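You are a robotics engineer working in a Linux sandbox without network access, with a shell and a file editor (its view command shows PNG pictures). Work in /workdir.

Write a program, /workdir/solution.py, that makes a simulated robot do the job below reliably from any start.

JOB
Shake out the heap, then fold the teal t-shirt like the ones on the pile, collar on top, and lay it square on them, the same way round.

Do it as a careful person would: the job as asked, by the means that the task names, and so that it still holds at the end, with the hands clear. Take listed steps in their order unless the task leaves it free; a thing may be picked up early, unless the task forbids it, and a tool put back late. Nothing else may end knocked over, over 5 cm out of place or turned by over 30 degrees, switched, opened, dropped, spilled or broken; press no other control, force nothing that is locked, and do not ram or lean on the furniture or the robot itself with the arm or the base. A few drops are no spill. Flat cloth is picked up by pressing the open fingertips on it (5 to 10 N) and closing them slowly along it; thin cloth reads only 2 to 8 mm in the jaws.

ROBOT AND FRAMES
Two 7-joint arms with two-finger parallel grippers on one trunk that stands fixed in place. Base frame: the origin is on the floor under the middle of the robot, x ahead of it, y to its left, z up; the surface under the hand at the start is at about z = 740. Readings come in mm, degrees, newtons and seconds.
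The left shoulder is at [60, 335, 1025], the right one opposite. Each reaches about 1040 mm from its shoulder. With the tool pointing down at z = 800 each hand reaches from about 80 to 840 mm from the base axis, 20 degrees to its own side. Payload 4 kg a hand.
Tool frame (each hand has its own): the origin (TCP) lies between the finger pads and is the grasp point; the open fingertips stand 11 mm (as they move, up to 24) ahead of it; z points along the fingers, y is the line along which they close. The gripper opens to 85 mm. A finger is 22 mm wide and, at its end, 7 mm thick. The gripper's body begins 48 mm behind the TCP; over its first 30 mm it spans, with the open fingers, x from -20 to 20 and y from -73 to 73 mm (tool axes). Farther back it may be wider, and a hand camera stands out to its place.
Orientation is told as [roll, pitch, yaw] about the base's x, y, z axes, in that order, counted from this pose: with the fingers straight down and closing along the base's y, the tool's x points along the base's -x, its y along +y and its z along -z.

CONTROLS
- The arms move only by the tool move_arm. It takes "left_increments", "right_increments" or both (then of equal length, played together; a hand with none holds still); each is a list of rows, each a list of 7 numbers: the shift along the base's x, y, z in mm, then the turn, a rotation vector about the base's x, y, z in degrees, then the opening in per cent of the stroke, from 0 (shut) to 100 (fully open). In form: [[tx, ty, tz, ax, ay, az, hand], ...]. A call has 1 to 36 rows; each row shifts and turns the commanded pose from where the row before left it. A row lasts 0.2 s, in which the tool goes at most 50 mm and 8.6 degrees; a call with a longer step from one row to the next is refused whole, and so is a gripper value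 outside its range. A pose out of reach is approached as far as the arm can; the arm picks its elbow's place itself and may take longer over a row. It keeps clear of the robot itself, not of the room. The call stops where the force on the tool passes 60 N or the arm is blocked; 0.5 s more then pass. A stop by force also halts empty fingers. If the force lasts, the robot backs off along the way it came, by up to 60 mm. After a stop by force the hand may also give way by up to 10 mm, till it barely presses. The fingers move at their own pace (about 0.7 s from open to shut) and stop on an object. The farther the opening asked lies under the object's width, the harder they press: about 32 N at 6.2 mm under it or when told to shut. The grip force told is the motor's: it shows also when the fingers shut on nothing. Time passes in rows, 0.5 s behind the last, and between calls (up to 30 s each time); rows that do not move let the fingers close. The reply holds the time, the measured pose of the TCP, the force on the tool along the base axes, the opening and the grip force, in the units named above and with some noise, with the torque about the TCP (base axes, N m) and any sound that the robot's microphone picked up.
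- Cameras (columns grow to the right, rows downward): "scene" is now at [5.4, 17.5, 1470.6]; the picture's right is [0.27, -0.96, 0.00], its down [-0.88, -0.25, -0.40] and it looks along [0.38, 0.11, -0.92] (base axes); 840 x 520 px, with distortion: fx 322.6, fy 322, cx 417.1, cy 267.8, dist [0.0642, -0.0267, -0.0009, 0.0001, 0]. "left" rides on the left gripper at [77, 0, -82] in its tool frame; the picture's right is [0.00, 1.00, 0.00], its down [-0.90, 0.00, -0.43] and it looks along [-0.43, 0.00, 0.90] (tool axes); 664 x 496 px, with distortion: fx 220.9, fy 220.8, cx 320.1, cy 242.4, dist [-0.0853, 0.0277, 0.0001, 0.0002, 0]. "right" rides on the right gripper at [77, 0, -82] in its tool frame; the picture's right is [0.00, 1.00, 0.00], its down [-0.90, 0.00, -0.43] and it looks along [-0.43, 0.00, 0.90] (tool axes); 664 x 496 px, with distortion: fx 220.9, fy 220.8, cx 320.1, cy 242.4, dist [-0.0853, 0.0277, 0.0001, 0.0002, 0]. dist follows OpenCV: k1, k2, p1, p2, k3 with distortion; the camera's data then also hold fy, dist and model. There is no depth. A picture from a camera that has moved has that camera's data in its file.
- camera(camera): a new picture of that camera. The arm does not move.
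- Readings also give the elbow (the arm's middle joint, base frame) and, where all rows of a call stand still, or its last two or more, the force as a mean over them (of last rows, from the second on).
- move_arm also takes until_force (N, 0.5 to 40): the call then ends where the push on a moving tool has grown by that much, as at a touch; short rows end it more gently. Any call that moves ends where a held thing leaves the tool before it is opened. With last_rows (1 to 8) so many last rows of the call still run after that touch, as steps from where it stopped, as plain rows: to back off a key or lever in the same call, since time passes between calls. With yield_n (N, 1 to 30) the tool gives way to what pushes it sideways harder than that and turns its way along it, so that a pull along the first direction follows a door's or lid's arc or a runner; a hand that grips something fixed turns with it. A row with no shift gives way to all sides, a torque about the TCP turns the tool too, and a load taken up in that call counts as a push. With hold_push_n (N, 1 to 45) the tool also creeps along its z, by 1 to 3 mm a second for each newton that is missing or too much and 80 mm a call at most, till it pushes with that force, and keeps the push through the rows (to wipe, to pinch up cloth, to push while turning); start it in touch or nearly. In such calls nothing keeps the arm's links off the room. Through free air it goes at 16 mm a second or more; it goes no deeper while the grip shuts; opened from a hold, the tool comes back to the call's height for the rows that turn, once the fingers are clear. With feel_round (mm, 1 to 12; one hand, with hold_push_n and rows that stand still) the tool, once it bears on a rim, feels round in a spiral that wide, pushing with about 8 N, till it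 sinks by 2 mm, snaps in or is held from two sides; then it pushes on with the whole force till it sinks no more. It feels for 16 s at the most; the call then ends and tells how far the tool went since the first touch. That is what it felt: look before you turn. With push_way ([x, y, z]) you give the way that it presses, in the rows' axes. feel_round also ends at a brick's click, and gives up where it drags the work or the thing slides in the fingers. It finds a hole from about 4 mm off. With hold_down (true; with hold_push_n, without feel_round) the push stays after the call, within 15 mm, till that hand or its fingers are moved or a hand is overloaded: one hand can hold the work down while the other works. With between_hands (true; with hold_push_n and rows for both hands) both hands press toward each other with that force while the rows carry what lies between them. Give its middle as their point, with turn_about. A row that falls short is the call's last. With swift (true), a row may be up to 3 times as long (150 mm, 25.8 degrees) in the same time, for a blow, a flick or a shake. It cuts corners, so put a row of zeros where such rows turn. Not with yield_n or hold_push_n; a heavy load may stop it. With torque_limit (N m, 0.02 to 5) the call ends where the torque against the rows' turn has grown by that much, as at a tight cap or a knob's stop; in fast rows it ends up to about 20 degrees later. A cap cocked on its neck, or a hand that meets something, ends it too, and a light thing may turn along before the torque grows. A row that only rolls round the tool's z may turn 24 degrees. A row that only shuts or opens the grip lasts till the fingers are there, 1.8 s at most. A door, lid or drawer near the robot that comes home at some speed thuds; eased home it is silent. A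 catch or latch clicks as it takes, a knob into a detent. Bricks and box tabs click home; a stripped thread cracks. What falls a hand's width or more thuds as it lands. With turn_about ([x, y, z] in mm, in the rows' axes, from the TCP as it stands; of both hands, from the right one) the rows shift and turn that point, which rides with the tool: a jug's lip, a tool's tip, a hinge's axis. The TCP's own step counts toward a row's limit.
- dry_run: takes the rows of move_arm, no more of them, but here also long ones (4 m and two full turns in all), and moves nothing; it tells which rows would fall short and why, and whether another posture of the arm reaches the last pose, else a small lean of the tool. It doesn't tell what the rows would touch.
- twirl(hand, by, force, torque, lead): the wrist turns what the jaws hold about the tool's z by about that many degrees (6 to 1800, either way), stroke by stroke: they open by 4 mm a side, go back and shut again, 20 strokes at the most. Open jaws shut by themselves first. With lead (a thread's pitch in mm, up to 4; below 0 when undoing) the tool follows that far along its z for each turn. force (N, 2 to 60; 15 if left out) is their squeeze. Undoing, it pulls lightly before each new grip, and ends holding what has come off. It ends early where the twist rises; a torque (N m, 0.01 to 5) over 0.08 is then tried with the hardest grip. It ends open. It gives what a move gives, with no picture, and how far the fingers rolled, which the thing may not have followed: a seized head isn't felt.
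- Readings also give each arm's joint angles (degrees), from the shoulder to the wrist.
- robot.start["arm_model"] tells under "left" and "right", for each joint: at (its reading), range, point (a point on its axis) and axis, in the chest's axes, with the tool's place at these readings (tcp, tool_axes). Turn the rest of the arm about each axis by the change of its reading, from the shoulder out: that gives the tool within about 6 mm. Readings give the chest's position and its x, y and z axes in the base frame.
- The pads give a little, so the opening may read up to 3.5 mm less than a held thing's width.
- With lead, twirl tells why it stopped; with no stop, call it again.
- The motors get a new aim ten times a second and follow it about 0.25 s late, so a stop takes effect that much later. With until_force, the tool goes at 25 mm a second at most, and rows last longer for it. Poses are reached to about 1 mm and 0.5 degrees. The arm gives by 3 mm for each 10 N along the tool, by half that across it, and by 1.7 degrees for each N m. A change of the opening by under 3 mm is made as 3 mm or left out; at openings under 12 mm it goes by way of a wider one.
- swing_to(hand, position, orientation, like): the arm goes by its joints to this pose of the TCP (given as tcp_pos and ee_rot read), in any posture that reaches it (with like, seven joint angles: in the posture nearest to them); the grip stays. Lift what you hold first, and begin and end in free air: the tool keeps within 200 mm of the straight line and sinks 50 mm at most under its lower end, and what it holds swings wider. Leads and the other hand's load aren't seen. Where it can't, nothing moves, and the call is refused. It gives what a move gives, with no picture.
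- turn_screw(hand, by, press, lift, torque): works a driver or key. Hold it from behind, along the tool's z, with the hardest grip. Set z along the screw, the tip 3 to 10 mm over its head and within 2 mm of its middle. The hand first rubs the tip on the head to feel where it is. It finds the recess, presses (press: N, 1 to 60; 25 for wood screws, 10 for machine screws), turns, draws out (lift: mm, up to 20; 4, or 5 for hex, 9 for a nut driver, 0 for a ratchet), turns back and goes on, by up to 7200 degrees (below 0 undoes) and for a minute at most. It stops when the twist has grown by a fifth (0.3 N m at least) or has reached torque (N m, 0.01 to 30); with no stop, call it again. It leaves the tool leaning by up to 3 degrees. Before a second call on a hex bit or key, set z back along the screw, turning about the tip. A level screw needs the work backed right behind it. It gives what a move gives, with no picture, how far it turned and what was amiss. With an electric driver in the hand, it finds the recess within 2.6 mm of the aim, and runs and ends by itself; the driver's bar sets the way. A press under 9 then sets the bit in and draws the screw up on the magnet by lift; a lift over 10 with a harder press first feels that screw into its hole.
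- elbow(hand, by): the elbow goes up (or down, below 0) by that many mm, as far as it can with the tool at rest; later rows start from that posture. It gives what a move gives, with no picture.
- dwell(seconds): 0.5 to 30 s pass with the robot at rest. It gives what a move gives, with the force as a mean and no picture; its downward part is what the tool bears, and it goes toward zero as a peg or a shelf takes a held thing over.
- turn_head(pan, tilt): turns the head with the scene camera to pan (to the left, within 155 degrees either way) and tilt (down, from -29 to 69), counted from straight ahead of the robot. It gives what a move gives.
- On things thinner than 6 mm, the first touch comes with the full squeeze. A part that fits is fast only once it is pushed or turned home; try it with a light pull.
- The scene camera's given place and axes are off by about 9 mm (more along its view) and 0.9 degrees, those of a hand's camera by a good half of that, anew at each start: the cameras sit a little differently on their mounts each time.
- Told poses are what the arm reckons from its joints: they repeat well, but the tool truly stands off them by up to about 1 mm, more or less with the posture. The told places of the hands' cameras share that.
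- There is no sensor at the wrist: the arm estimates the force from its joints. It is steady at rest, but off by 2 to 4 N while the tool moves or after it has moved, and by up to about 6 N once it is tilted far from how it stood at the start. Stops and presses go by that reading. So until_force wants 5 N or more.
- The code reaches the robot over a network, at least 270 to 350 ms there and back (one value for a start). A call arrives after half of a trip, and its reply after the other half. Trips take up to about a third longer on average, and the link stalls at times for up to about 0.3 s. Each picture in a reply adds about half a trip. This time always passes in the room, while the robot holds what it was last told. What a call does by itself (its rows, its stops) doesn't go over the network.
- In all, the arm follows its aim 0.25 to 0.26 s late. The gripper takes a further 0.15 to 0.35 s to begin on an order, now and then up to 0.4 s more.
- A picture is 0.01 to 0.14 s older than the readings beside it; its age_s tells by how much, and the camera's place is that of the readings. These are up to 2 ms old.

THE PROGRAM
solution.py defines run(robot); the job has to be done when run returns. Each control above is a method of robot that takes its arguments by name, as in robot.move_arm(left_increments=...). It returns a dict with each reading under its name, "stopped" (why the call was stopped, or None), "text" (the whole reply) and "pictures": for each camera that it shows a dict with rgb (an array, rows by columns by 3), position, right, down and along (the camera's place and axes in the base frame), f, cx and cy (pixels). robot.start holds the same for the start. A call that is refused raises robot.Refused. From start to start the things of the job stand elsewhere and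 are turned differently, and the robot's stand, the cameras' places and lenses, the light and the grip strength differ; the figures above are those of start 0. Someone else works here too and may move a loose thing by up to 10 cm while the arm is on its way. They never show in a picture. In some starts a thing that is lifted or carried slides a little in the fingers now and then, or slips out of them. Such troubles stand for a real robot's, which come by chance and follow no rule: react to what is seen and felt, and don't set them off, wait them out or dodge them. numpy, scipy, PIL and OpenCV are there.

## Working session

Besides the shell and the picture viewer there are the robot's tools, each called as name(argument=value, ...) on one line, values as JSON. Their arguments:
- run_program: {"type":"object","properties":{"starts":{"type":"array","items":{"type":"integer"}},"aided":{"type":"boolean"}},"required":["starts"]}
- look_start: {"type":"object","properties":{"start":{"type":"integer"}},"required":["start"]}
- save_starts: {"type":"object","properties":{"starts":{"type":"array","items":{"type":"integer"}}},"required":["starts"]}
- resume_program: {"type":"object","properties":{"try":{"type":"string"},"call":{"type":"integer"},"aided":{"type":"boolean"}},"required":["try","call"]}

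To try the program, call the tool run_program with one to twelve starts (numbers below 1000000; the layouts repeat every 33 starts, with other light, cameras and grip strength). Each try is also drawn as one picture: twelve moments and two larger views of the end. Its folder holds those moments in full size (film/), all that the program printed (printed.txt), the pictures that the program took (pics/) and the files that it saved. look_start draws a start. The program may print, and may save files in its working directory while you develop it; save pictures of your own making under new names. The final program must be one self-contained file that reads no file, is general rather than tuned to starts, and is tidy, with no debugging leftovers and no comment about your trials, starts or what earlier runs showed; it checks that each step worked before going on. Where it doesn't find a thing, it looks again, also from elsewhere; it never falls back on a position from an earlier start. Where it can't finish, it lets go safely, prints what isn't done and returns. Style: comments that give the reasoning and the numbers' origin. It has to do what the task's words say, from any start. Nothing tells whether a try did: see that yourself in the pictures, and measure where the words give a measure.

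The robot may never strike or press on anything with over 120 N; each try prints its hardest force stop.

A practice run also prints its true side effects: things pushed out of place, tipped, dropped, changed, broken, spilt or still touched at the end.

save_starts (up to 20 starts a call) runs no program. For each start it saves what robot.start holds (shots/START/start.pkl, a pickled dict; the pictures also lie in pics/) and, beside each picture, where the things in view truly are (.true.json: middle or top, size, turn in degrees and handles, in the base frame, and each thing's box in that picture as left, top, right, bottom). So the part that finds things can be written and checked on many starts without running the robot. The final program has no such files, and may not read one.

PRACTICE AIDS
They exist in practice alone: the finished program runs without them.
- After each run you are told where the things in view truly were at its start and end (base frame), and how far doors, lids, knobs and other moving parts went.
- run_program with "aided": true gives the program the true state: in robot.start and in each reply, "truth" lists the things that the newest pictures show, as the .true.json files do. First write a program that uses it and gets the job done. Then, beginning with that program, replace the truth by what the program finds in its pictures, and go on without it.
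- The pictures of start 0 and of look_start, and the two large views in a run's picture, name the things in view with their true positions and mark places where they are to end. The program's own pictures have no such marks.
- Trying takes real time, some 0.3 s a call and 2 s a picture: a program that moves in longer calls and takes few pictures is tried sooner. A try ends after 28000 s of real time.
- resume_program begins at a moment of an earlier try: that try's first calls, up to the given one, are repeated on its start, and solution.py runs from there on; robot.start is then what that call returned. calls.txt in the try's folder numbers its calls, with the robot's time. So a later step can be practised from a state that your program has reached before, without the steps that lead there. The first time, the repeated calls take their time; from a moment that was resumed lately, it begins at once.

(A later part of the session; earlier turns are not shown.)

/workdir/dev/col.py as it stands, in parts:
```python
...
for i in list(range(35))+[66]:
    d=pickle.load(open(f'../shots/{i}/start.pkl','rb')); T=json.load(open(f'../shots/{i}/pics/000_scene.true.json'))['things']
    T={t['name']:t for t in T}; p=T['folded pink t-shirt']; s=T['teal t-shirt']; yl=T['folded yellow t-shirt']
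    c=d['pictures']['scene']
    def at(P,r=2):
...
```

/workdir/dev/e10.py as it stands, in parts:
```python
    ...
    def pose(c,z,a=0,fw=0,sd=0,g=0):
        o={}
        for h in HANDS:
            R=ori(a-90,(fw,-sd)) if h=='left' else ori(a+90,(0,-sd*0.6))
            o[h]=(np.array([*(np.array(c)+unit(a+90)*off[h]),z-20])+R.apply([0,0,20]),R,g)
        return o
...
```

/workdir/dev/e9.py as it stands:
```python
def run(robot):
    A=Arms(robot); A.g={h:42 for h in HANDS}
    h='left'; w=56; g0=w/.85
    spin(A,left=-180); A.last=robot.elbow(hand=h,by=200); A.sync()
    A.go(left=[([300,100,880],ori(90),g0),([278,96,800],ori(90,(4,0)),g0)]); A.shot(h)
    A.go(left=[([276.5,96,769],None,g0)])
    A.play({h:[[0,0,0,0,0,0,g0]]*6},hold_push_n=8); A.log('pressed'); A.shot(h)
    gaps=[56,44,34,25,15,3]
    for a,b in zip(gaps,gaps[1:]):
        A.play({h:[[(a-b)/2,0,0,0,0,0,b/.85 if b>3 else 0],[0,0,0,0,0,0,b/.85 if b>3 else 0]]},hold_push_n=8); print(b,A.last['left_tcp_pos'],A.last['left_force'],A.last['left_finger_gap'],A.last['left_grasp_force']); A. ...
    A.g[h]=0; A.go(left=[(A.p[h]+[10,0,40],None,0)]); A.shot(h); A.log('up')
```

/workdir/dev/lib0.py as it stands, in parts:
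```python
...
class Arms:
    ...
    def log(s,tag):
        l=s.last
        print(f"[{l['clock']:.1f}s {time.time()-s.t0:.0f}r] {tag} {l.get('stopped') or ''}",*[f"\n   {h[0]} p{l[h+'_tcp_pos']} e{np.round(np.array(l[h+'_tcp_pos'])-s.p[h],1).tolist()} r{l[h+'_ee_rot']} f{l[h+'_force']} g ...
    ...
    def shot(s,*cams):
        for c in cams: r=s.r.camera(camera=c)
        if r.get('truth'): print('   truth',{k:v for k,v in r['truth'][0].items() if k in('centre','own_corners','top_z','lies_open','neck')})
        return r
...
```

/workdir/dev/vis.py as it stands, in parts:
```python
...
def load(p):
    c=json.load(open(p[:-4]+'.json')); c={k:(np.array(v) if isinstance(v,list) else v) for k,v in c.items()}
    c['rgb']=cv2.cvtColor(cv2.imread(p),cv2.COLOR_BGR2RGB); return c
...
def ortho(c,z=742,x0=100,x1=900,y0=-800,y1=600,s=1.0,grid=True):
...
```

```bash
cd /workdir/dev; cat > ext.py <<'E'
from vis import *
import glob,os
rows=[]
for p in glob.glob('../shots/*/start.pkl'):
    i=int(p.split('/')[2]); d=pickle.load(open(p,'rb'))
    t=json.load(open(f'../shots/{i}/pics/000_scene.true.json'))['things'][0]
    if t.get('lies_open',1)<0.99: print('not open',i,t)
    for n,c in d['pictures'].items():
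        im=ortho(c,z=740,x0=250,x1=780,y0=-520,y1=330,s=3,grid=False); px=im.reshape(-1,3); px=px[px.sum(1)>0]
        b=px[px.sum(1)>=np.percentile(px.sum(1),60)]; m=np.median(b,0)[::-1]
        rows.append((i,n,*m,np.log(m[0]/m[2]),(px.max(1)>=253).mean(),c))
def pick(key,k): return sorted(rows,key=key)[:k]
sel=pick(lambda r:-r[6],8)+pick(lambda r:r[3],4)+pick(lambda r:r[5],2)+pick(lambda r:-r[5],2)
ims=[]
for r in sel:
    print(r[:2],np.round(r[2:7],2))
    im=cv2.resize(cv2.cvtColor(r[7]['rgb'],cv2.COLOR_RGB2BGR),(420,300),interpolation=cv2.INTER_AREA); cv2.putText(im,f'{r[0]} {r[1]}',(5,20),0,.6,(0,0,255),2); ims.append(im)
cv2.imwrite('s.jpg',np.vstack([np.hstack(ims[i:i+4]) for i in range(0,16,4)]))
P=np.array([[*pickle.load(open(p,'rb'))['left_tcp_pos'],*pickle.load(open(p,'rb'))['right_tcp_pos']] for p in glob.glob('../shots/*/start.pkl')]); print(P.min(0),P.max(0))
E
python3 ext.py
```

```text
(3, 'scene') [2.55e+02 2.55e+02 2.26e+02 1.20e-01 5.20e-01]
(22, 'left') [2.53e+02 2.24e+02 1.73e+02 3.80e-01 2.20e-01]
(103, 'right') [2.50e+02 2.32e+02 1.85e+02 3.00e-01 1.70e-01]
(117, 'right') [2.44e+02 2.20e+02 1.76e+02 3.30e-01 1.40e-01]
(20, 'left') [2.31e+02 2.04e+02 1.53e+02 4.10e-01 9.00e-02]
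(123, 'left') [2.20e+02 2.02e+02 1.64e+02 2.90e-01 8.00e-02]
(13, 'left') [2.38e+02 2.21e+02 1.71e+02 3.30e-01 6.00e-02]
(9, 'right') [2.26e+02 2.08e+02 1.67e+02 3.00e-01 6.00e-02]
(109, 'scene') [142.   120.    92.     0.43   0.  ]
(31, 'left') [132.  121.   98.    0.3   0. ]
(134, 'right') [136.   124.   100.     0.31   0.  ]
(150, 'right') [136.   127.   103.     0.28   0.  ]
(3, 'scene') [2.55e+02 2.55e+02 2.26e+02 1.20e-01 5.20e-01]
(156, 'left') [1.76e+02 1.76e+02 1.51e+02 1.50e-01 0.00e+00]
(66, 'scene') [2.04e+02 1.47e+02 1.02e+02 6.90e-01 1.00e-02]
(158, 'scene') [204.   162.   119.     0.54   0.  ]
[ 375.2   27.   972.7  408.8 -428.5  975.4] [ 563.4  368.2 1082.9  569.5 -106.2 1081.1]
```

View /workdir/dev/s.jpg

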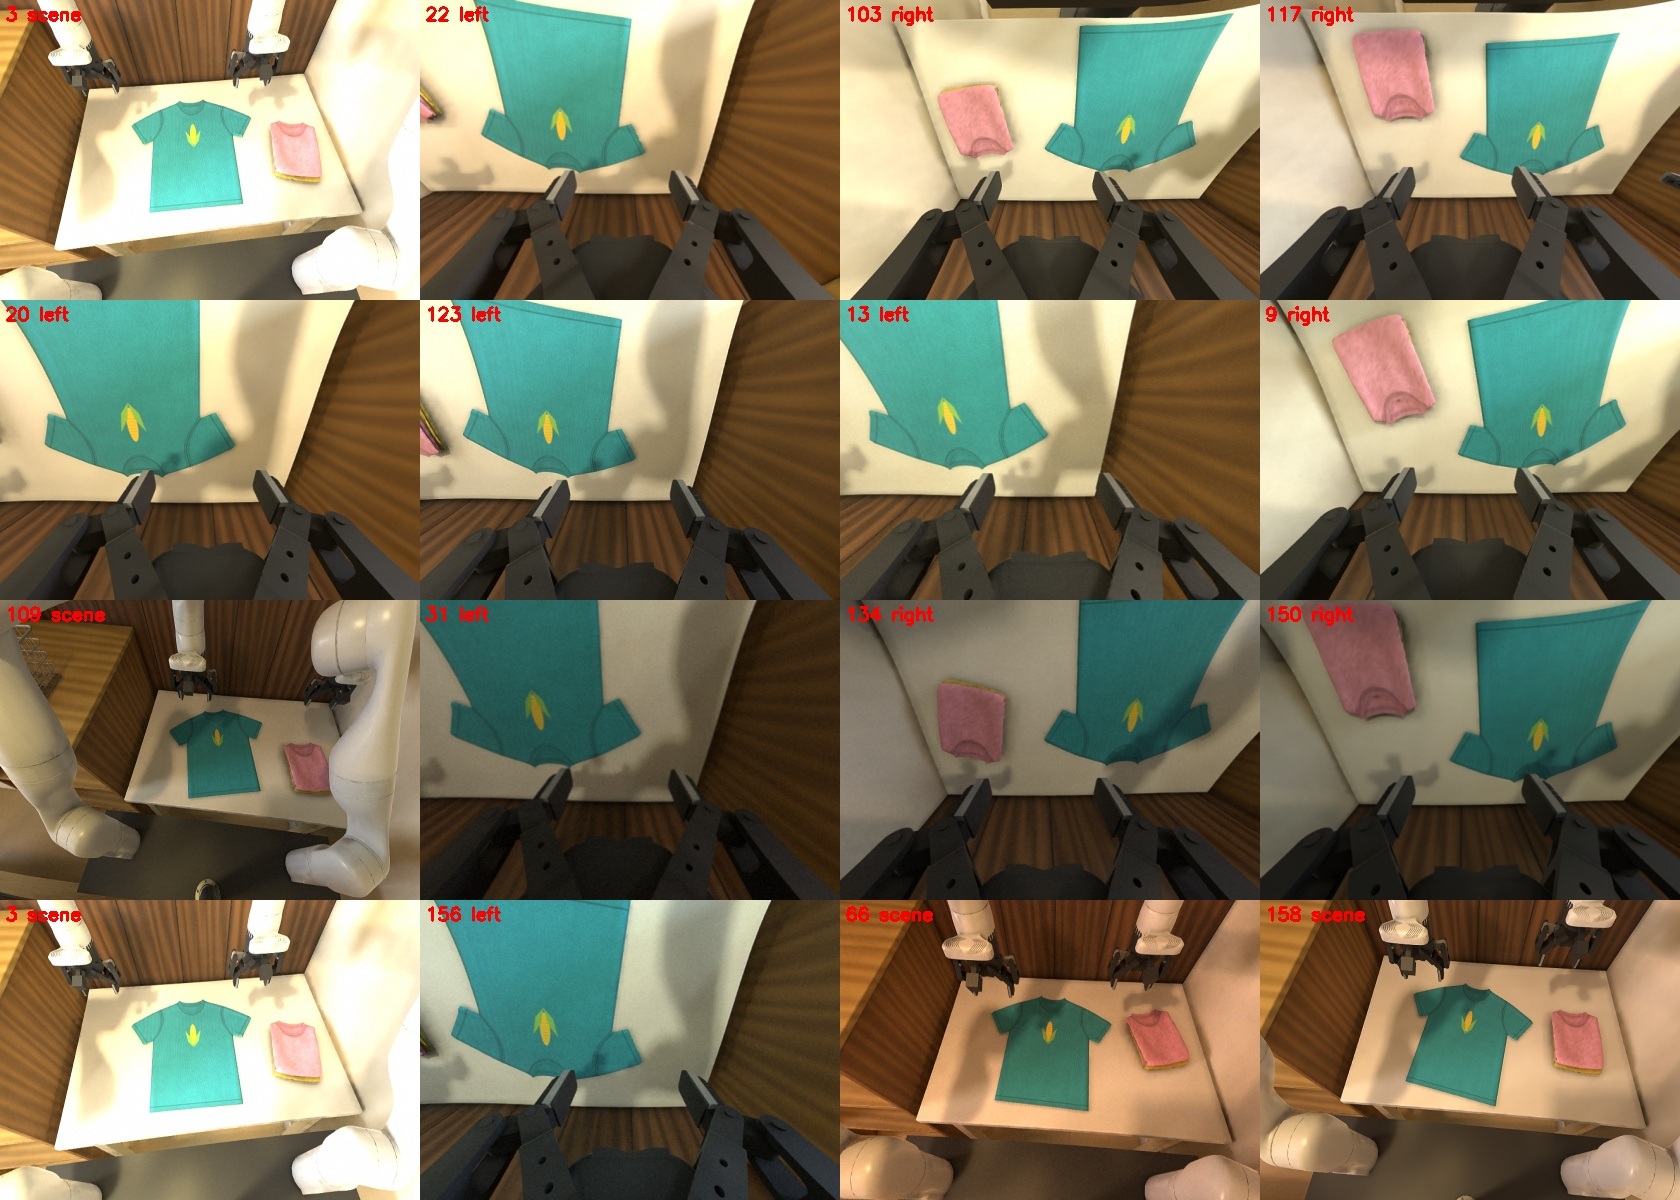

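```bash
cd /workdir/dev/src; cat > a_head.py <<'E'
"""Shake out the teal t-shirt, fold it like those on the pile and lay it on them.

A shirt that is drawn down onto the table from the hanging state lands on the
side that faces the way of the hands.  The job uses that twice:
  1. Lift by the shoulders, shake, and draw the shirt down toward the robot:
     it lies smooth and face down, its collar near.
  2. Fold both sides in to the pile's width, then the hem up to the shoulders.
  3. Lift the packet by its collar end and draw it onto the pile away from the
     robot: it lies face up, its collar far, like the others.
Lengths are in mm, angles in degrees, forces in newtons, all in the base frame.
"""
from collections import namedtuple

import cv2
import numpy as np
from scipy import ndimage
from scipy.optimize import least_squares
from scipy.spatial import cKDTree
from scipy.spatial.transform import Rotation

HANDS = ('left', 'right')
SIDE = {'left': 1, 'right': -1}     # the sign of y on each hand's own side
TABLE = 740.0                       # height of the table, as the robot is described
CLOTH = TABLE + 2                   # the outline of a shirt that lies flat on it


def mirrored(half):
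    """A whole outline from its half on the side of positive v."""
    return np.array(half + [(u, -v) for u, v in reversed(half) if v], float)


# Outlines as (u, v): u runs toward the collar, v across.  Both were measured in
# top views: the open shirt from its hem, a shirt of the pile from its middle.
HEM_CORNER, SLEEVE_TIP, SHOULDER = (0, 166.5), (346.5, 252), (381, 190)
COLLAR_TIP, NECK = (451, 52), (434.5, 0)
OPEN_SHIRT = mirrored([HEM_CORNER, (263, 164), (249, 198), SLEEVE_TIP, SHOULDER,
                       (409, 136), (428, 90), COLLAR_TIP, (438, 32), NECK])
FOLDED_SHIRT = mirrored([(-112, 80), (-104, 89), (88, 89), (100, 66), (112, 53),
                         (103, 36), (101, 0)])


class Failed(Exception):
    """A step did not work; the message tells what was seen or felt."""


def unit(angle):
    return np.array([np.cos(np.radians(angle)), np.sin(np.radians(angle))])


def heading(vector):
    return np.degrees(np.arctan2(vector[1], vector[0]))


def nearest_turn(angle, to, period=360):
    return to + (angle - to + period / 2) % period - period / 2


class Frame(namedtuple('Frame', 'origin angle')):
    """Axes (u, v) in the plane of the table; u points along the angle."""

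    @property
    def axes(self):
        return np.array([unit(self.angle), unit(self.angle + 90)])

    def to_base(self, uv):
        return self.origin + np.asarray(uv, float) @ self.axes

    def to_own(self, xy):
        return (np.asarray(xy, float) - self.origin) @ self.axes.T


E
cat > b_eyes.py <<'E'
# ------------------------------------------------------------------ seeing

# Pictures are resampled to top views with 1 mm cells, rows along y and columns
# along x, over all that the hands can reach on the table.
CORNER, CELLS = np.array([120, -780]), (1400, 800)

Camera = namedtuple('Camera', 'position axes')      # axes: right, down, along
View = namedtuple('View', 'teal pink bare light')   # three masks and the log brightness


def cells(points):
    """Row and column of each point in a top view."""
    index = np.round(np.asarray(points) - CORNER).astype(int)
    return np.clip(index[..., 1], 0, CELLS[0] - 1), np.clip(index[..., 0], 0, CELLS[1] - 1)


def points_of(mask):
    return np.argwhere(mask)[:, ::-1] + CORNER


def painted(polygon):
    mask = np.zeros(CELLS, np.uint8)
    return cv2.fillPoly(mask, [np.round(polygon - CORNER).astype(np.int32)], 1) > 0


def clearance(mask):
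    """For each cell its distance from the nearest cell outside the mask."""
    return cv2.distanceTransform(mask.astype(np.uint8), cv2.DIST_L2, cv2.DIST_MASK_PRECISE)


def grown(mask, by):
    return clearance(~mask) <= by


def outline(mask):
    """The points round the largest patch of a mask, in order."""
    contours, _ = cv2.findContours(mask.astype(np.uint8), cv2.RETR_EXTERNAL,
                                   cv2.CHAIN_APPROX_NONE)
    if not contours:
        return np.zeros((0, 2))
    return max(contours, key=cv2.contourArea)[:, 0] + CORNER.astype(float)


def solid(mask):
    """The largest patch with its holes (a print, a highlight) filled."""
    edge = outline(mask)
    return painted(edge) if len(edge) else mask


def dense(polygon):
    """Points along the sides of a polygon, 1 mm apart."""
    return np.concatenate([np.linspace(a, b, int(np.linalg.norm(b - a)) + 1, endpoint=False)
                           for a, b in zip(polygon, np.roll(polygon, -1, axis=0))])


def fit_outline(mask, shape, angles):
    """Lays a known shape on a patch, trying each of the angles as a beginning.

    Returns its frame and the misfit: how far either outline strays from the
    other, leaving out the worst 2 % (tips of corners, specks).
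    """
    edge, model = outline(mask), dense(shape)
    tree, middle = cKDTree(model), points_of(mask).mean(axis=0)
    moments = cv2.moments(shape.astype(np.float32))
    own_middle = np.array([moments['m10'], moments['m01']]) / moments['m00']

    def distances(pose):
        return tree.query(Frame(pose[:2], pose[2]).to_own(edge[::4]))[0]

    guesses = [np.array([*(middle - Frame(0, a).to_base(own_middle)), a]) for a in angles]
    guesses.sort(key=lambda pose: distances(pose).mean())
    best = min((least_squares(distances, guess, loss='soft_l1', f_scale=3, max_nfev=30,
                              x_scale=[1, 1, 0.3]) for guess in guesses[:4]),
               key=lambda result: result.cost)
    frame = Frame(best.x[:2], nearest_turn(best.x[2], 0))
    missing = cKDTree(edge).query(frame.to_base(model[::4]))[0]
    return frame, max(np.percentile(distances(best.x), 98), np.percentile(missing, 98))


def told_camera(picture):
    return Camera(np.array(picture['position'], float),
                  np.array([picture[key] for key in ('right', 'down', 'along')], float))


def remounted(camera, error):
    """The camera shifted and turned in its own axes by the six numbers of error."""
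    turn = Rotation.from_rotvec(error[3:], degrees=True).as_matrix()
    return Camera(camera.position + error[:3] @ camera.axes, turn.T @ camera.axes)


def same_pixel(points, first, second):
    """What the second camera sees on flat cloth where the first sees these points."""
    rays = (np.c_[points, np.full(len(points), CLOTH)] - first.position) @ first.axes.T @ second.axes
    return second.position[:2] + rays[:, :2] * ((CLOTH - second.position[2]) / rays[:, 2:])


class Eyes:
    """Turns pictures into top views of what is teal, pink and bare table."""

    def __init__(self, robot):
        self.robot = robot
        self.error = {name: np.zeros(6) for name in HANDS + ('scene',)}
        self.tint = {}

    def take(self, name):
        return dict(self.robot.camera(camera=name)['pictures'][name], name=name)

    def camera(self, picture):
        return remounted(told_camera(picture), self.error[picture['name']])

    def top_view(self, picture, height):
        """The picture as it falls on the level plane at this height; black where unseen."""
        camera = self.camera(picture)
        y, x = np.ogrid[:CELLS[0], :CELLS[1]]
        offset = np.array([*CORNER, height]) - camera.position
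        right, down, along = [np.float32(axis[0] * x) + np.float32(axis[1] * y + axis @ offset)
                              for axis in camera.axes]
        along = np.maximum(along, 1)
        a, b = right / along, down / along
        r2 = np.minimum(a * a + b * b, 4)       # the lens model holds only within the picture
        k1, k2, p1, p2, k3 = map(float, picture['dist'])
        gain = 1 + r2 * (k1 + r2 * (k2 + r2 * k3))
        column = picture['f'] * (a * gain + 2 * p1 * a * b + p2 * (r2 + 2 * a * a)) + picture['cx']
        row = picture['fy'] * (b * gain + p1 * (r2 + 2 * b * b) + 2 * p2 * a * b) + picture['cy']
        column[r2 >= 4] = -9
        top = cv2.remap(np.asarray(picture['rgb']), np.float32(column), np.float32(row),
                        cv2.INTER_LINEAR)
        return cv2.GaussianBlur(np.float32(top), (0, 0), 1.2)

    def view(self, picture, height=CLOTH):
        """Colours are told by log(R/G) and log(B/G) less those of the table, which
        neither shadows nor a colour cast change: teal has (-0.93, 0.13), pink
        (0.37, 0.17), the wood round the table about (0.5, -0.6).
        """
        rgb = self.top_view(picture, height)
        light = np.log(rgb.mean(axis=2) + 8)
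        red, blue = [np.log((rgb[..., k] + 4) / (rgb[..., 1] + 4)) for k in (0, 2)]
        # The table is the brightest thing within the middle of the hands' reach.
        usable = painted(np.array([(260, -480), (760, -480), (760, 300), (260, 300)]))
        usable &= rgb.min(axis=2) > 8
        if not usable.any():
            raise Failed('the table is not in the picture')
        usable &= light >= np.percentile(light[usable], 50)
        if picture['name'] not in self.tint:
            table = usable & (red > -0.3)
            self.tint[picture['name']] = np.median(red[table]), np.median(blue[table])
        red, blue = red - self.tint[picture['name']][0], blue - self.tint[picture['name']][1]
        level = np.median(light[usable])
        lit = light > level - 1.7               # darker still, colour is mostly grain
        # A pixel half teal and half table reads -0.33.  Pink whose red is clipped
        # by overexposure still reads more than 0.08.
        teal = lit & (red < -0.33) & (blue > -0.25)
        pink = lit & (blue > -0.05) & (red > np.where(rgb[..., 0] > 250, 0.08, 0.17))
        bare = (light > level - 1.0) & (np.abs(red) < 0.2) & (blue > -0.35) & ~pink
        speck = np.ones((4, 4), np.uint8)
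        teal, pink = [ndimage.binary_opening(mask, speck) for mask in (teal, pink)]
        return View(teal, pink, bare, light)

    def look(self, name='scene', height=CLOTH):
        return self.view(self.take(name), height)

    def calibrate(self, scene, others):
        """Finds how each camera sits on its mount, from the shirt's outline in all pictures.

        A hand's camera is seen from several turns of the hand, so its own error
        cannot hide.  Returns how far the outlines still lie apart (the median).
        """
        for error in self.error.values():
            error[:] = 0
        teal = solid(self.view(scene).teal)
        depth = cv2.GaussianBlur(clearance(teal) - clearance(~teal), (0, 0), 1) - 0.5
        edges = []
        for picture in others:
            view = self.view(picture)
            edge = outline(view.teal)[::5]
            # Where no table adjoins, the edge is that of a finger or of the picture.
            edges.append(edge[grown(view.bare, 5)[cells(edge)]])
        # The stated size of the mounts' errors: three shifts, then three turns.
        spread = {name: np.repeat([9, 0.9] if name == 'scene' else [5, 0.5], 3)
                  for name in self.error}

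        def errors(scaled):
            return {name: part * spread[name] for name, part in zip(spread, scaled.reshape(-1, 6))}

        def misses(scaled):
            error, told_scene, found = errors(scaled), told_camera(scene), []
            for picture, edge in zip(others, edges):
                told = told_camera(picture)
                true = same_pixel(edge, told, remounted(told, error[picture['name']]))
                seen = same_pixel(true, remounted(told_scene, error['scene']), told_scene)
                found.append(ndimage.map_coordinates(depth, (seen - CORNER).T[::-1],
                                                     order=1, mode='nearest', output=float))
            return np.concatenate(found)

        scaled = np.zeros(18)
        for tolerance in (8, 1.5):              # first pull the outlines together, then refine
            scaled = least_squares(lambda s: np.r_[misses(s), 2 * s], scaled, loss='soft_l1',
                                   f_scale=tolerance, max_nfev=40).x
        self.error = errors(scaled)
        return np.median(np.abs(misses(scaled)))


E
cd ..; cat > tp.py <<'E'
import pickle,json,glob,time,sys
exec(open('src/a_head.py').read()+open('src/b_eyes.py').read())
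ids=sorted(int(p.split('/')[2]) for p in glob.glob('../shots/*/start.pkl'))
if len(sys.argv)>1: ids=list(map(int,sys.argv[1:]))
ims=[]
for i in ids:
    d=pickle.load(open(f'../shots/{i}/start.pkl','rb')); T={t['name']:t for t in json.load(open(f'../shots/{i}/pics/000_scene.true.json'))['things']}
    P={n:dict(c,name=n) for n,c in d['pictures'].items()}; E=Eyes(None); s=T['teal t-shirt']; p=T['folded pink t-shirt']
    c=np.array(s['own_corners'])[:,:2]; hem=(c[0]+c[1])/2; a=heading(np.array(s['neck'][:2])-hem)
    t0=time.time(); v=E.view(P['scene']); t1=time.time(); f,m=fit_outline(solid(v.teal),OPEN_SHIRT,range(0,360,20)); t2=time.time()
    r=E.calibrate(P['scene'],[P['left'],P['right']]); t3=time.time()
    v=E.view(P['scene']); g,m2=fit_outline(solid(v.teal),OPEN_SHIRT,range(0,360,20))
    out=''
    for n,z in(('scene',774),('right',776)):
        k=solid(E.view(P[n],z).pink)
        if k.sum()<5000: continue
        q,m3=fit_outline(k,FOLDED_SHIRT,range(0,360,30)); out+=f" | {n} {(q.origin-p['centre'][:2]).round()} {q.angle-p['yaw']-90:.1f} m{m3:.0f} A{k.sum()}"
    print(i,'raw',(f.origin-hem).round(),f'{f.angle-a:.1f} m{m:.1f} cal r{r:.1f}',(g.origin-hem).round(),f'{g.angle-a:.1f} m{m2:.1f}',out,f'{t1-t0:.1f} {t2-t1:.1f} {t3-t2:.1f}' if i==ids[0] else '')
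    im=np.zeros((*CELLS,3),'u1'); im[v.bare]=200; im[v.teal]=(150,150,0); im[v.pink]=(150,100,255)
    im=cv2.resize(im.transpose(1,0,2)[::-1,::-1],(280,160),interpolation=cv2.INTER_AREA); cv2.putText(im,str(i),(5,20),0,.6,(0,0,255),2); ims.append(im)
while len(ims)%6: ims.append(ims[0]*0)
cv2.imwrite('s.jpg',np.vstack([np.hstack(ims[i:i+6]) for i in range(0,len(ims),6)]))
E
python3 tp.py 0 1 2 3 4 5 6 7 8 9 16 18 21 22 25 27 31 66 103 109 134 150 156 158
```

```text
0 raw [ 9. -3.] -0.8 m10.2 cal r0.5 [-2. -2.] -0.2 m8.6  | scene [-4. -4.] 0.5 m9 A36794 | right [-4. -1.] 0.9 m14 A34751 0.2 0.1 0.6
1 raw [-10.   3.] 0.0 m9.9 cal r0.5 [-4. -3.] -0.3 m10.7  | scene [-9. -7.] 0.9 m7 A37596 | right [-7. -7.] 0.9 m8 A36712 
2 raw [ -7. -11.] -0.4 m7.6 cal r0.5 [-3. -3.] 0.1 m6.7  | scene [-6.  4.] 1.0 m9 A35867 | right [-4.  2.] 1.2 m10 A35365 
3 raw [11. 16.] 0.3 m11.3 cal r0.5 [-0. -3.] 0.0 m8.3  | scene [-2. -3.] 1.2 m22 A35590 | right [ 2. -3.] 1.3 m10 A36400 
4 raw [-11.  -6.] 0.2 m13.7 cal r0.5 [-4. -4.] -0.1 m10.2  | scene [-6. -8.] 0.1 m8 A37317 | right [-4. -8.] 0.6 m8 A36530 
5 raw [11. -3.] -0.4 m10.7 cal r0.6 [2. 0.] -0.1 m8.6  | scene [ 1. -1.] 1.1 m9 A36700 | right [2. 0.] 1.5 m9 A36172 
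6 raw [9. 9.] -0.1 m10.5 cal r0.6 [-0.  1.] -0.1 m9.0  | scene [-4. -0.] 0.9 m8 A37103 | right [ 1. -1.] 1.3 m8 A36586 
7 raw [-25.   5.] 1.1 m8.8 cal r0.5 [-2. -0.] 0.1 m10.2  | scene [-4. -2.] 1.6 m8 A37011 | right [-1. -3.] 1.7 m8 A36565 
8 raw [-15.  -8.] -1.2 m9.4 cal r0.5 [-5. -1.] -0.4 m10.2  | scene [ -9. -10.] 0.2 m7 A38026 | right [-7. -8.] 0.5 m9 A37111 
9 raw [9. 9.] -0.9 m14.5 cal r0.5 [-5.  2.] -0.1 m9.3  | scene [-6.  0.] 1.1 m10 A36303 | right [-3.  2.] 1.6 m9 A36013 
16 raw [6. 2.] -0.1 m9.5 cal r0.4 [ 3. -2.] 0.1 m9.4  | scene [ 2. -5.] 0.6 m6 A37597 | right [ 5. -5.] 1.1 m8 A37334 
18 raw [8. 8.] -0.2 m8.6 cal r0.5 [ 0. -3.] -0.5 m8.3  | scene [-4. -3.] 0.7 m9 A36204 | right [-1. -2.] 1.1 m9 A35910 
21 raw [-9. -4.] 0.2 m9.0 cal r0.5 [ 1. -6.] -0.3 m11.7  | scene [ -1. -17.] 0.4 m6 A38998 | right [  0. -18.] 0.8 m5 A38647 
22 raw [-7.  6.] 0.2 m9.7 cal r0.4 [-5. -0.] 0.0 m8.8  | scene [-6. -2.] 0.3 m9 A36645 | right [-3.  1.] 0.8 m10 A35824 
25 raw [ 9. -7.] 0.6 m6.3 cal r0.5 [-1.  6.] -0.2 m8.6  | scene [-3.  3.] 0.6 m9 A36989 | right [-3.  5.] 1.1 m10 A35661 
27 raw [-11.  20.] 0.5 m7.7 cal r0.5 [-3. -0.] -0.6 m8.2  | scene [-9.  1.] 0.8 m9 A36343 | right [-7.  0.] 1.2 m10 A35750 
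31 raw [7. 6.] -0.1 m13.9 cal r0.6 [-4.  1.] -0.5 m8.7  | scene [-8. -0.] 0.7 m9 A36477 | right [-5.  1.] 0.9 m10 A35865 
66 raw [-0. 11.] -0.2 m13.1 cal r0.6 [-5.  3.] -0.2 m10.1  | scene [-7. -3.] 0.7 m8 A37250 | right [-5.  1.] 1.5 m11 A35642 
103 raw [-3. -1.] -0.3 m9.2 cal r0.4 [ 0. -2.] -0.2 m8.3  | scene [-2. -2.] 0.1 m9 A36490 | right [-1. -1.] 0.5 m10 A35504 
109 raw [6. 4.] -0.3 m8.0 cal r0.4 [-6.  3.] -0.1 m10.9  | scene [-8. -2.] 0.4 m25 A35949 | right [-6.  1.] -178.8 m26 A32930 
134 raw [8. 8.] 0.2 m9.7 cal r0.5 [-1.  2.] -0.2 m9.8  | scene [-6. -1.] 0.9 m7 A37261 | right [-4.  2.] 1.2 m11 A35400 
150 raw [ 21. -13.] 0.5 m12.0 cal r0.5 [-0. -0.] 0.2 m8.8  | scene [ 0. -2.] 1.3 m9 A37038 | right [5. 0.] 1.8 m9 A36350 
156 raw [ 11. -25.] -0.7 m8.4 cal r0.6 [-3. -2.] 0.5 m7.6  | scene [-2.  2.] 1.5 m8 A36547 | right [-1.  3.] 1.9 m11 A35413 
158 raw [-10.  12.] -0.3 m9.2 cal r0.4 [-5. -1.] 0.3 m6.5  | scene [-4.  6.] 1.7 m10 A35572 | right [-2.  7.] 2.1 m12 A34611 
```

View /workdir/dev/s.jpg

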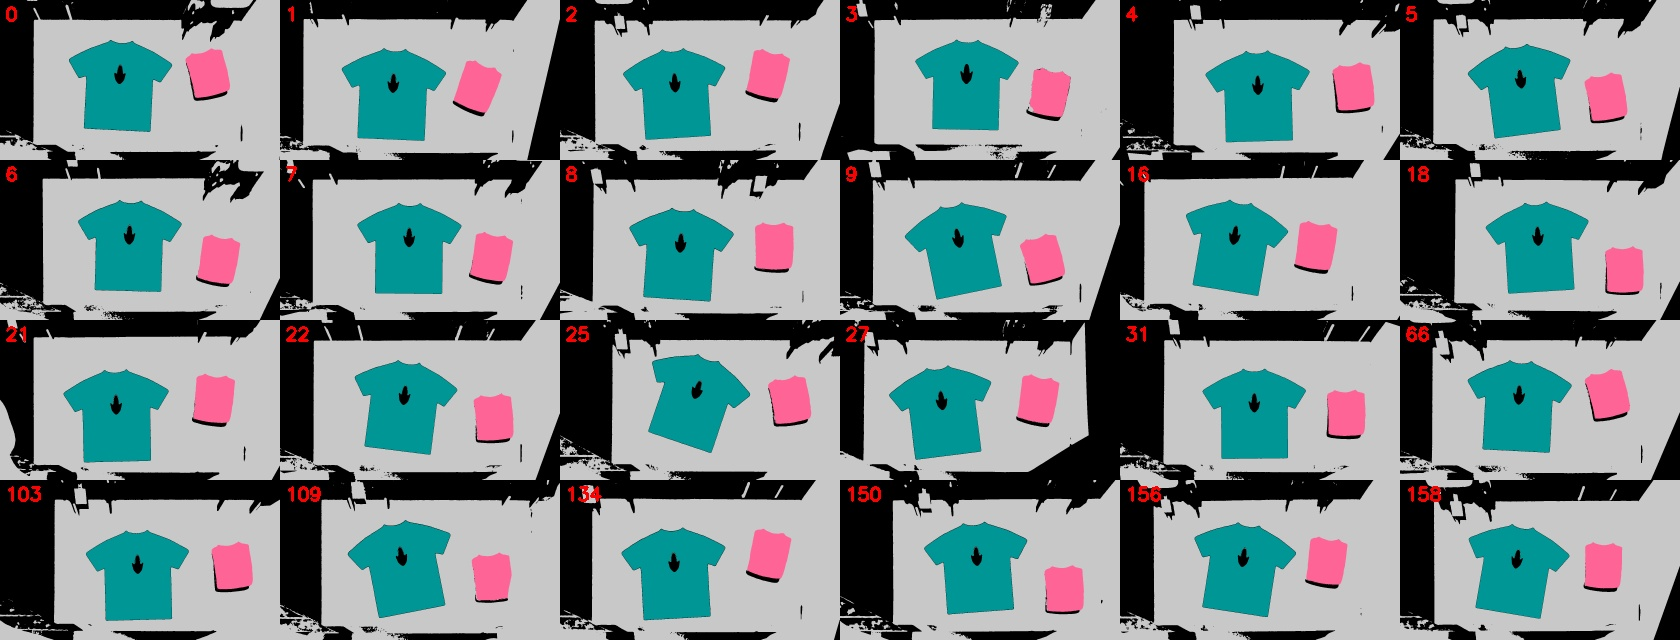

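```bash
cd /workdir/dev; cat > te.py <<'E'
import pickle,json,glob,time,sys
exec(open('src/a_head.py').read()+open('src/b_eyes.py').read())
import matplotlib; matplotlib.use('Agg'); import matplotlib.pyplot as plt
E
python3 -c "import matplotlib" 2>&1 | tail -1; cat > te.py <<'E'
import pickle,json,glob,time,sys
exec(open('src/a_head.py').read()+open('src/b_eyes.py').read())
ids=sorted(int(p.split('/')[2]) for p in glob.glob('../shots/*/start.pkl'))
J=np.array([[d['left_joint angles'],d['right_joint angles'],d['left_ee_rot']+[0]*4,d['right_ee_rot']+[0]*4] for d in (pickle.load(open(f'../shots/{i}/start.pkl','rb')) for i in ids)])
print(J.min(0).round(),J.max(0).round(),sep='\n')
C=np.array([pickle.load(open(f'../shots/{i}/start.pkl','rb'))['chest position'] for i in ids]); print(C.min(0),C.max(0))
ims=[]
for i in [0,3,4,7,13,21,25,27]:
    d=pickle.load(open(f'../shots/{i}/start.pkl','rb')); E=Eyes(None); p=dict(d['pictures']['scene'],name='scene')
    t=E.top_view(p,740)[100:1200,0:200].transpose(1,0,2)[::-1,::-1,::-1].astype('u1'); ims.append(t[60:])
cv2.imwrite('s.jpg',np.vstack(ims))
E
python3 te.py
```

```text
ModuleNotFoundError: No module named 'matplotlib'
[[ -36.   12.  -81.   70.  -28.   69. -161.]
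 [ -52.  -38.  -91.   75.  -38.   71. -155.]
 [  -0.   -0.   -0.    0.    0.    0.    0.]
 [  -0.   -0.   -0.    0.    0.    0.    0.]]
[[ 40.  53.  52.  93.  52.  89. 160.]
 [114.  43.  81.  96.  43.  94. 150.]
 [  0.   0.   0.   0.   0.   0.   0.]
 [  0.   0.   0.   0.   0.   0.   0.]]
[-2.0000e-01 -3.0000e-01  1.0246e+03] [3.000e-01 2.000e-01 1.025e+03]
```

View /workdir/dev/s.jpg

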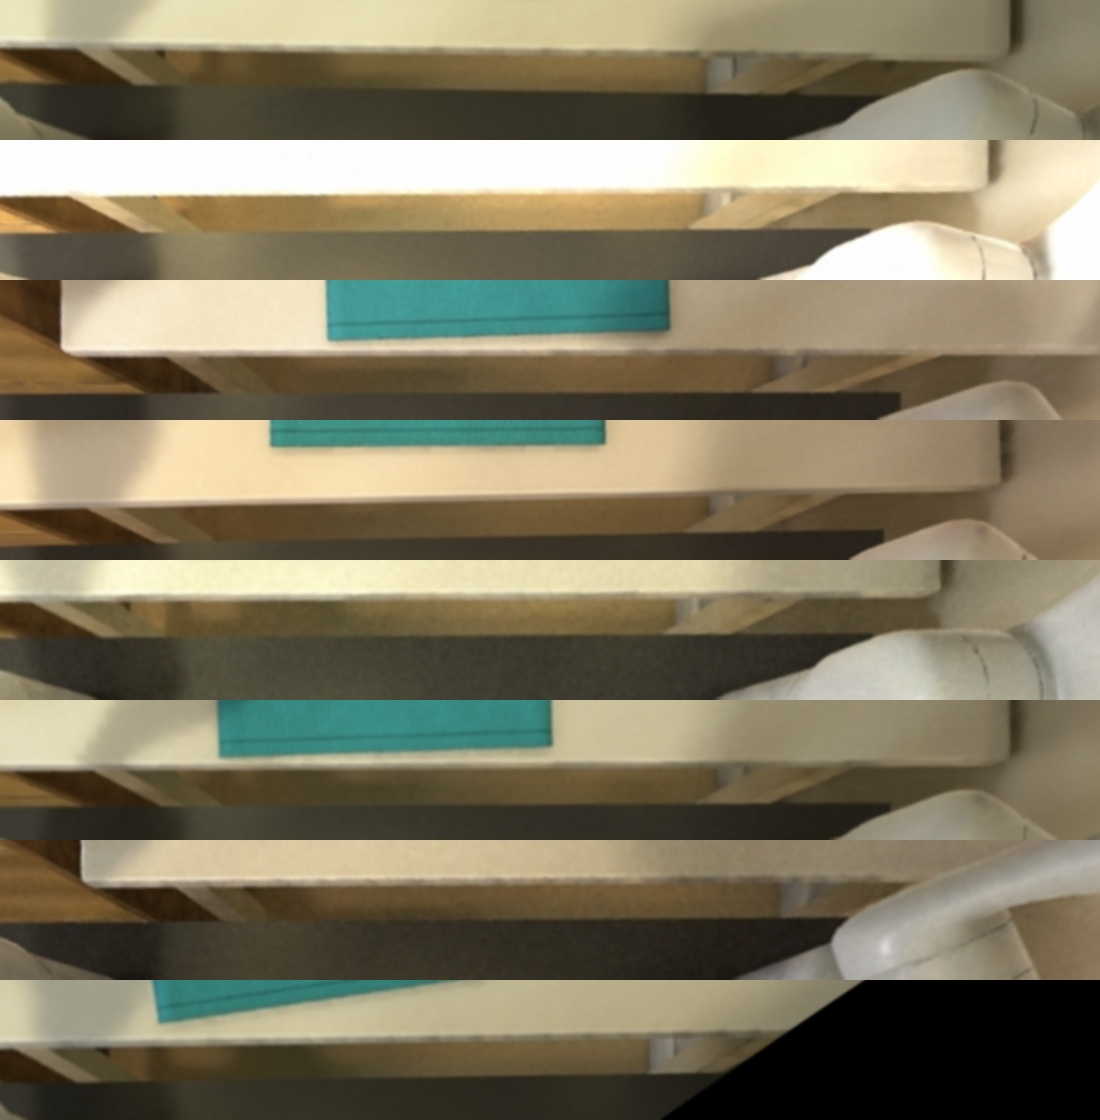

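```bash
cd /workdir/dev; python3 - <<'E'
import pickle,numpy as np
for i in list(range(33))+[33,66,100,133]:
    d=pickle.load(open(f'../shots/{i}/start.pkl','rb'))
    r=lambda k:np.round(d[k]).astype(int).tolist()
    print(i,r('left_tcp_pos'),r('left_joint angles'),r('left_elbow')[1],'|',r('right_tcp_pos'),r('right_joint angles'),r('right_elbow')[:2])
E
```

```text
0 [501, 211, 1042] [-5, 24, -31, 81, 12, 79, 154] 351 | [488, -240, 988] [-27, 33, -62, 91, 30, 74, 140] [259, -440]
1 [494, 228, 1029] [-7, 22, -29, 85, 11, 76, 157] 354 | [428, -168, 1081] [-9, 18, -45, 85, 12, 83, 144] [179, -357]
2 [514, 177, 990] [-4, 30, -36, 83, 18, 73, 146] 351 | [473, -267, 1057] [-37, 34, -78, 85, 33, 88, 139] [239, -476]
3 [560, 270, 974] [-16, 35, -40, 79, 23, 74, 155] 402 | [506, -199, 1017] [-15, 31, -51, 82, 24, 78, 143] [265, -391]
4 [530, 119, 988] [6, 34, -33, 75, 18, 76, 142] 313 | [439, -321, 1058] [-52, 37, -91, 92, 37, 90, 139] [203, -530]
5 [516, 172, 976] [1, 30, -28, 84, 15, 70, 148] 332 | [409, -210, 1079] [-33, 20, -72, 90, 20, 84, 140] [173, -415]
6 [530, 122, 1014] [8, 32, -29, 72, 16, 79, 144] 307 | [493, -320, 981] [-42, 43, -79, 92, 43, 81, 139] [262, -528]
7 [485, 246, 1051] [-12, 21, -33, 84, 12, 79, 158] 367 | [472, -269, 1030] [-38, 38, -81, 89, 37, 85, 135] [252, -493]
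8 [503, 205, 1004] [-10, 28, -40, 85, 18, 74, 148] 371 | [430, -162, 1054] [-8, 19, -44, 88, 13, 79, 143] [189, -354]
9 [502, 209, 1014] [-23, 38, -70, 84, 36, 83, 134] 440 | [506, -198, 1046] [-13, 29, -49, 78, 22, 82, 145] [254, -383]
10 [451, 90, 1058] [17, 22, -22, 78, 8, 81, 141] 289 | [476, -262, 1032] [-36, 37, -79, 88, 36, 85, 136] [255, -484]
11 [529, 125, 1009] [7, 32, -29, 73, 16, 78, 144] 309 | [462, -286, 1058] [-42, 35, -83, 87, 34, 88, 140] [226, -494]
12 [511, 184, 1009] [-11, 32, -48, 81, 24, 77, 142] 378 | [457, -294, 1055] [-44, 35, -85, 89, 35, 88, 139] [223, -505]
13 [528, 324, 1018] [-32, 33, -57, 81, 28, 80, 155] 458 | [440, -133, 1061] [0, 21, -39, 83, 13, 81, 141] [204, -336]
14 [486, 244, 1025] [-6, 20, -25, 87, 9, 74, 160] 352 | [423, -179, 1081] [-12, 16, -46, 86, 12, 83, 146] [169, -360]
15 [508, 194, 998] [-4, 27, -32, 84, 15, 72, 150] 348 | [512, -182, 1035] [-10, 31, -47, 77, 22, 81, 143] [266, -373]
16 [560, 368, 981] [21, 33, 43, 81, -22, 75, -157] 254 | [517, -165, 1032] [-4, 30, -41, 76, 20, 81, 144] [269, -352]
17 [440, 133, 1066] [9, 18, -26, 83, 8, 81, 145] 316 | [434, -154, 1063] [-6, 19, -44, 86, 14, 80, 142] [193, -351]
18 [528, 129, 999] [3, 34, -36, 75, 20, 77, 142] 324 | [458, -293, 1052] [-44, 36, -85, 89, 36, 88, 138] [225, -506]
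19 [500, 212, 1018] [-9, 26, -36, 84, 15, 75, 151] 364 | [499, -216, 1046] [-22, 32, -63, 80, 29, 84, 140] [261, -421]
20 [512, 184, 990] [-4, 29, -34, 84, 17, 72, 148] 350 | [482, -250, 1068] [-32, 32, -73, 81, 31, 88, 141] [242, -454]
21 [563, 290, 984] [34, 36, 52, 80, -28, 78, -161] 198 | [478, -259, 1051] [-35, 35, -77, 85, 34, 87, 138] [247, -471]
22 [514, 178, 1041] [-10, 32, -50, 76, 24, 83, 142] 375 | [506, -198, 1047] [-13, 29, -49, 78, 22, 83, 145] [254, -383]
23 [496, 221, 973] [-15, 30, -44, 90, 22, 69, 146] 389 | [492, -234, 1055] [-27, 32, -67, 81, 29, 86, 141] [251, -437]
24 [487, 239, 1045] [-29, 34, -72, 83, 32, 86, 138] 451 | [514, -175, 1046] [-8, 31, -47, 75, 22, 84, 143] [268, -369]
25 [443, 123, 1050] [7, 21, -31, 84, 10, 79, 142] 318 | [413, -354, 1076] [114, -38, 76, 96, 37, 94, 140] [174, -558]
26 [513, 179, 1026] [-7, 30, -42, 78, 20, 79, 145] 362 | [506, -196, 987] [-14, 33, -50, 85, 26, 74, 141] [274, -391]
27 [483, 249, 1015] [-17, 23, -40, 89, 16, 73, 155] 385 | [432, -156, 1067] [-6, 19, -43, 85, 13, 81, 142] [190, -351]
28 [532, 111, 1019] [7, 34, -32, 70, 18, 81, 142] 307 | [491, -234, 997] [-24, 32, -60, 89, 28, 75, 141] [256, -429]
29 [485, 245, 1047] [-22, 25, -52, 84, 20, 80, 150] 404 | [434, -150, 1056] [-3, 19, -40, 86, 13, 79, 142] [194, -345]
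30 [521, 153, 981] [3, 31, -29, 81, 15, 72, 146] 324 | [478, -259, 1079] [-33, 31, -73, 81, 30, 89, 143] [231, -454]
31 [520, 159, 995] [-3, 32, -39, 80, 20, 75, 143] 347 | [465, -282, 1070] [-40, 33, -80, 85, 32, 89, 141] [223, -483]
32 [434, 153, 1063] [0, 18, -35, 86, 10, 80, 145] 337 | [499, -216, 1058] [-17, 28, -52, 78, 22, 84, 146] [242, -395]
33 [493, 230, 1042] [-9, 22, -33, 83, 12, 78, 156] 361 | [506, -200, 1031] [-14, 30, -50, 80, 23, 80, 144] [259, -387]
66 [429, 164, 1055] [-2, 17, -35, 88, 10, 78, 146] 340 | [501, -212, 1026] [-19, 32, -57, 82, 26, 80, 142] [260, -409]
100 [553, 296, 991] [-20, 34, -42, 79, 23, 75, 158] 417 | [521, -157, 983] [-3, 33, -39, 81, 21, 73, 142] [286, -348]
133 [524, 237, 997] [-16, 32, -46, 83, 23, 75, 149] 398 | [433, -153, 1070] [-6, 19, -44, 84, 13, 82, 142] [193, -351]
```

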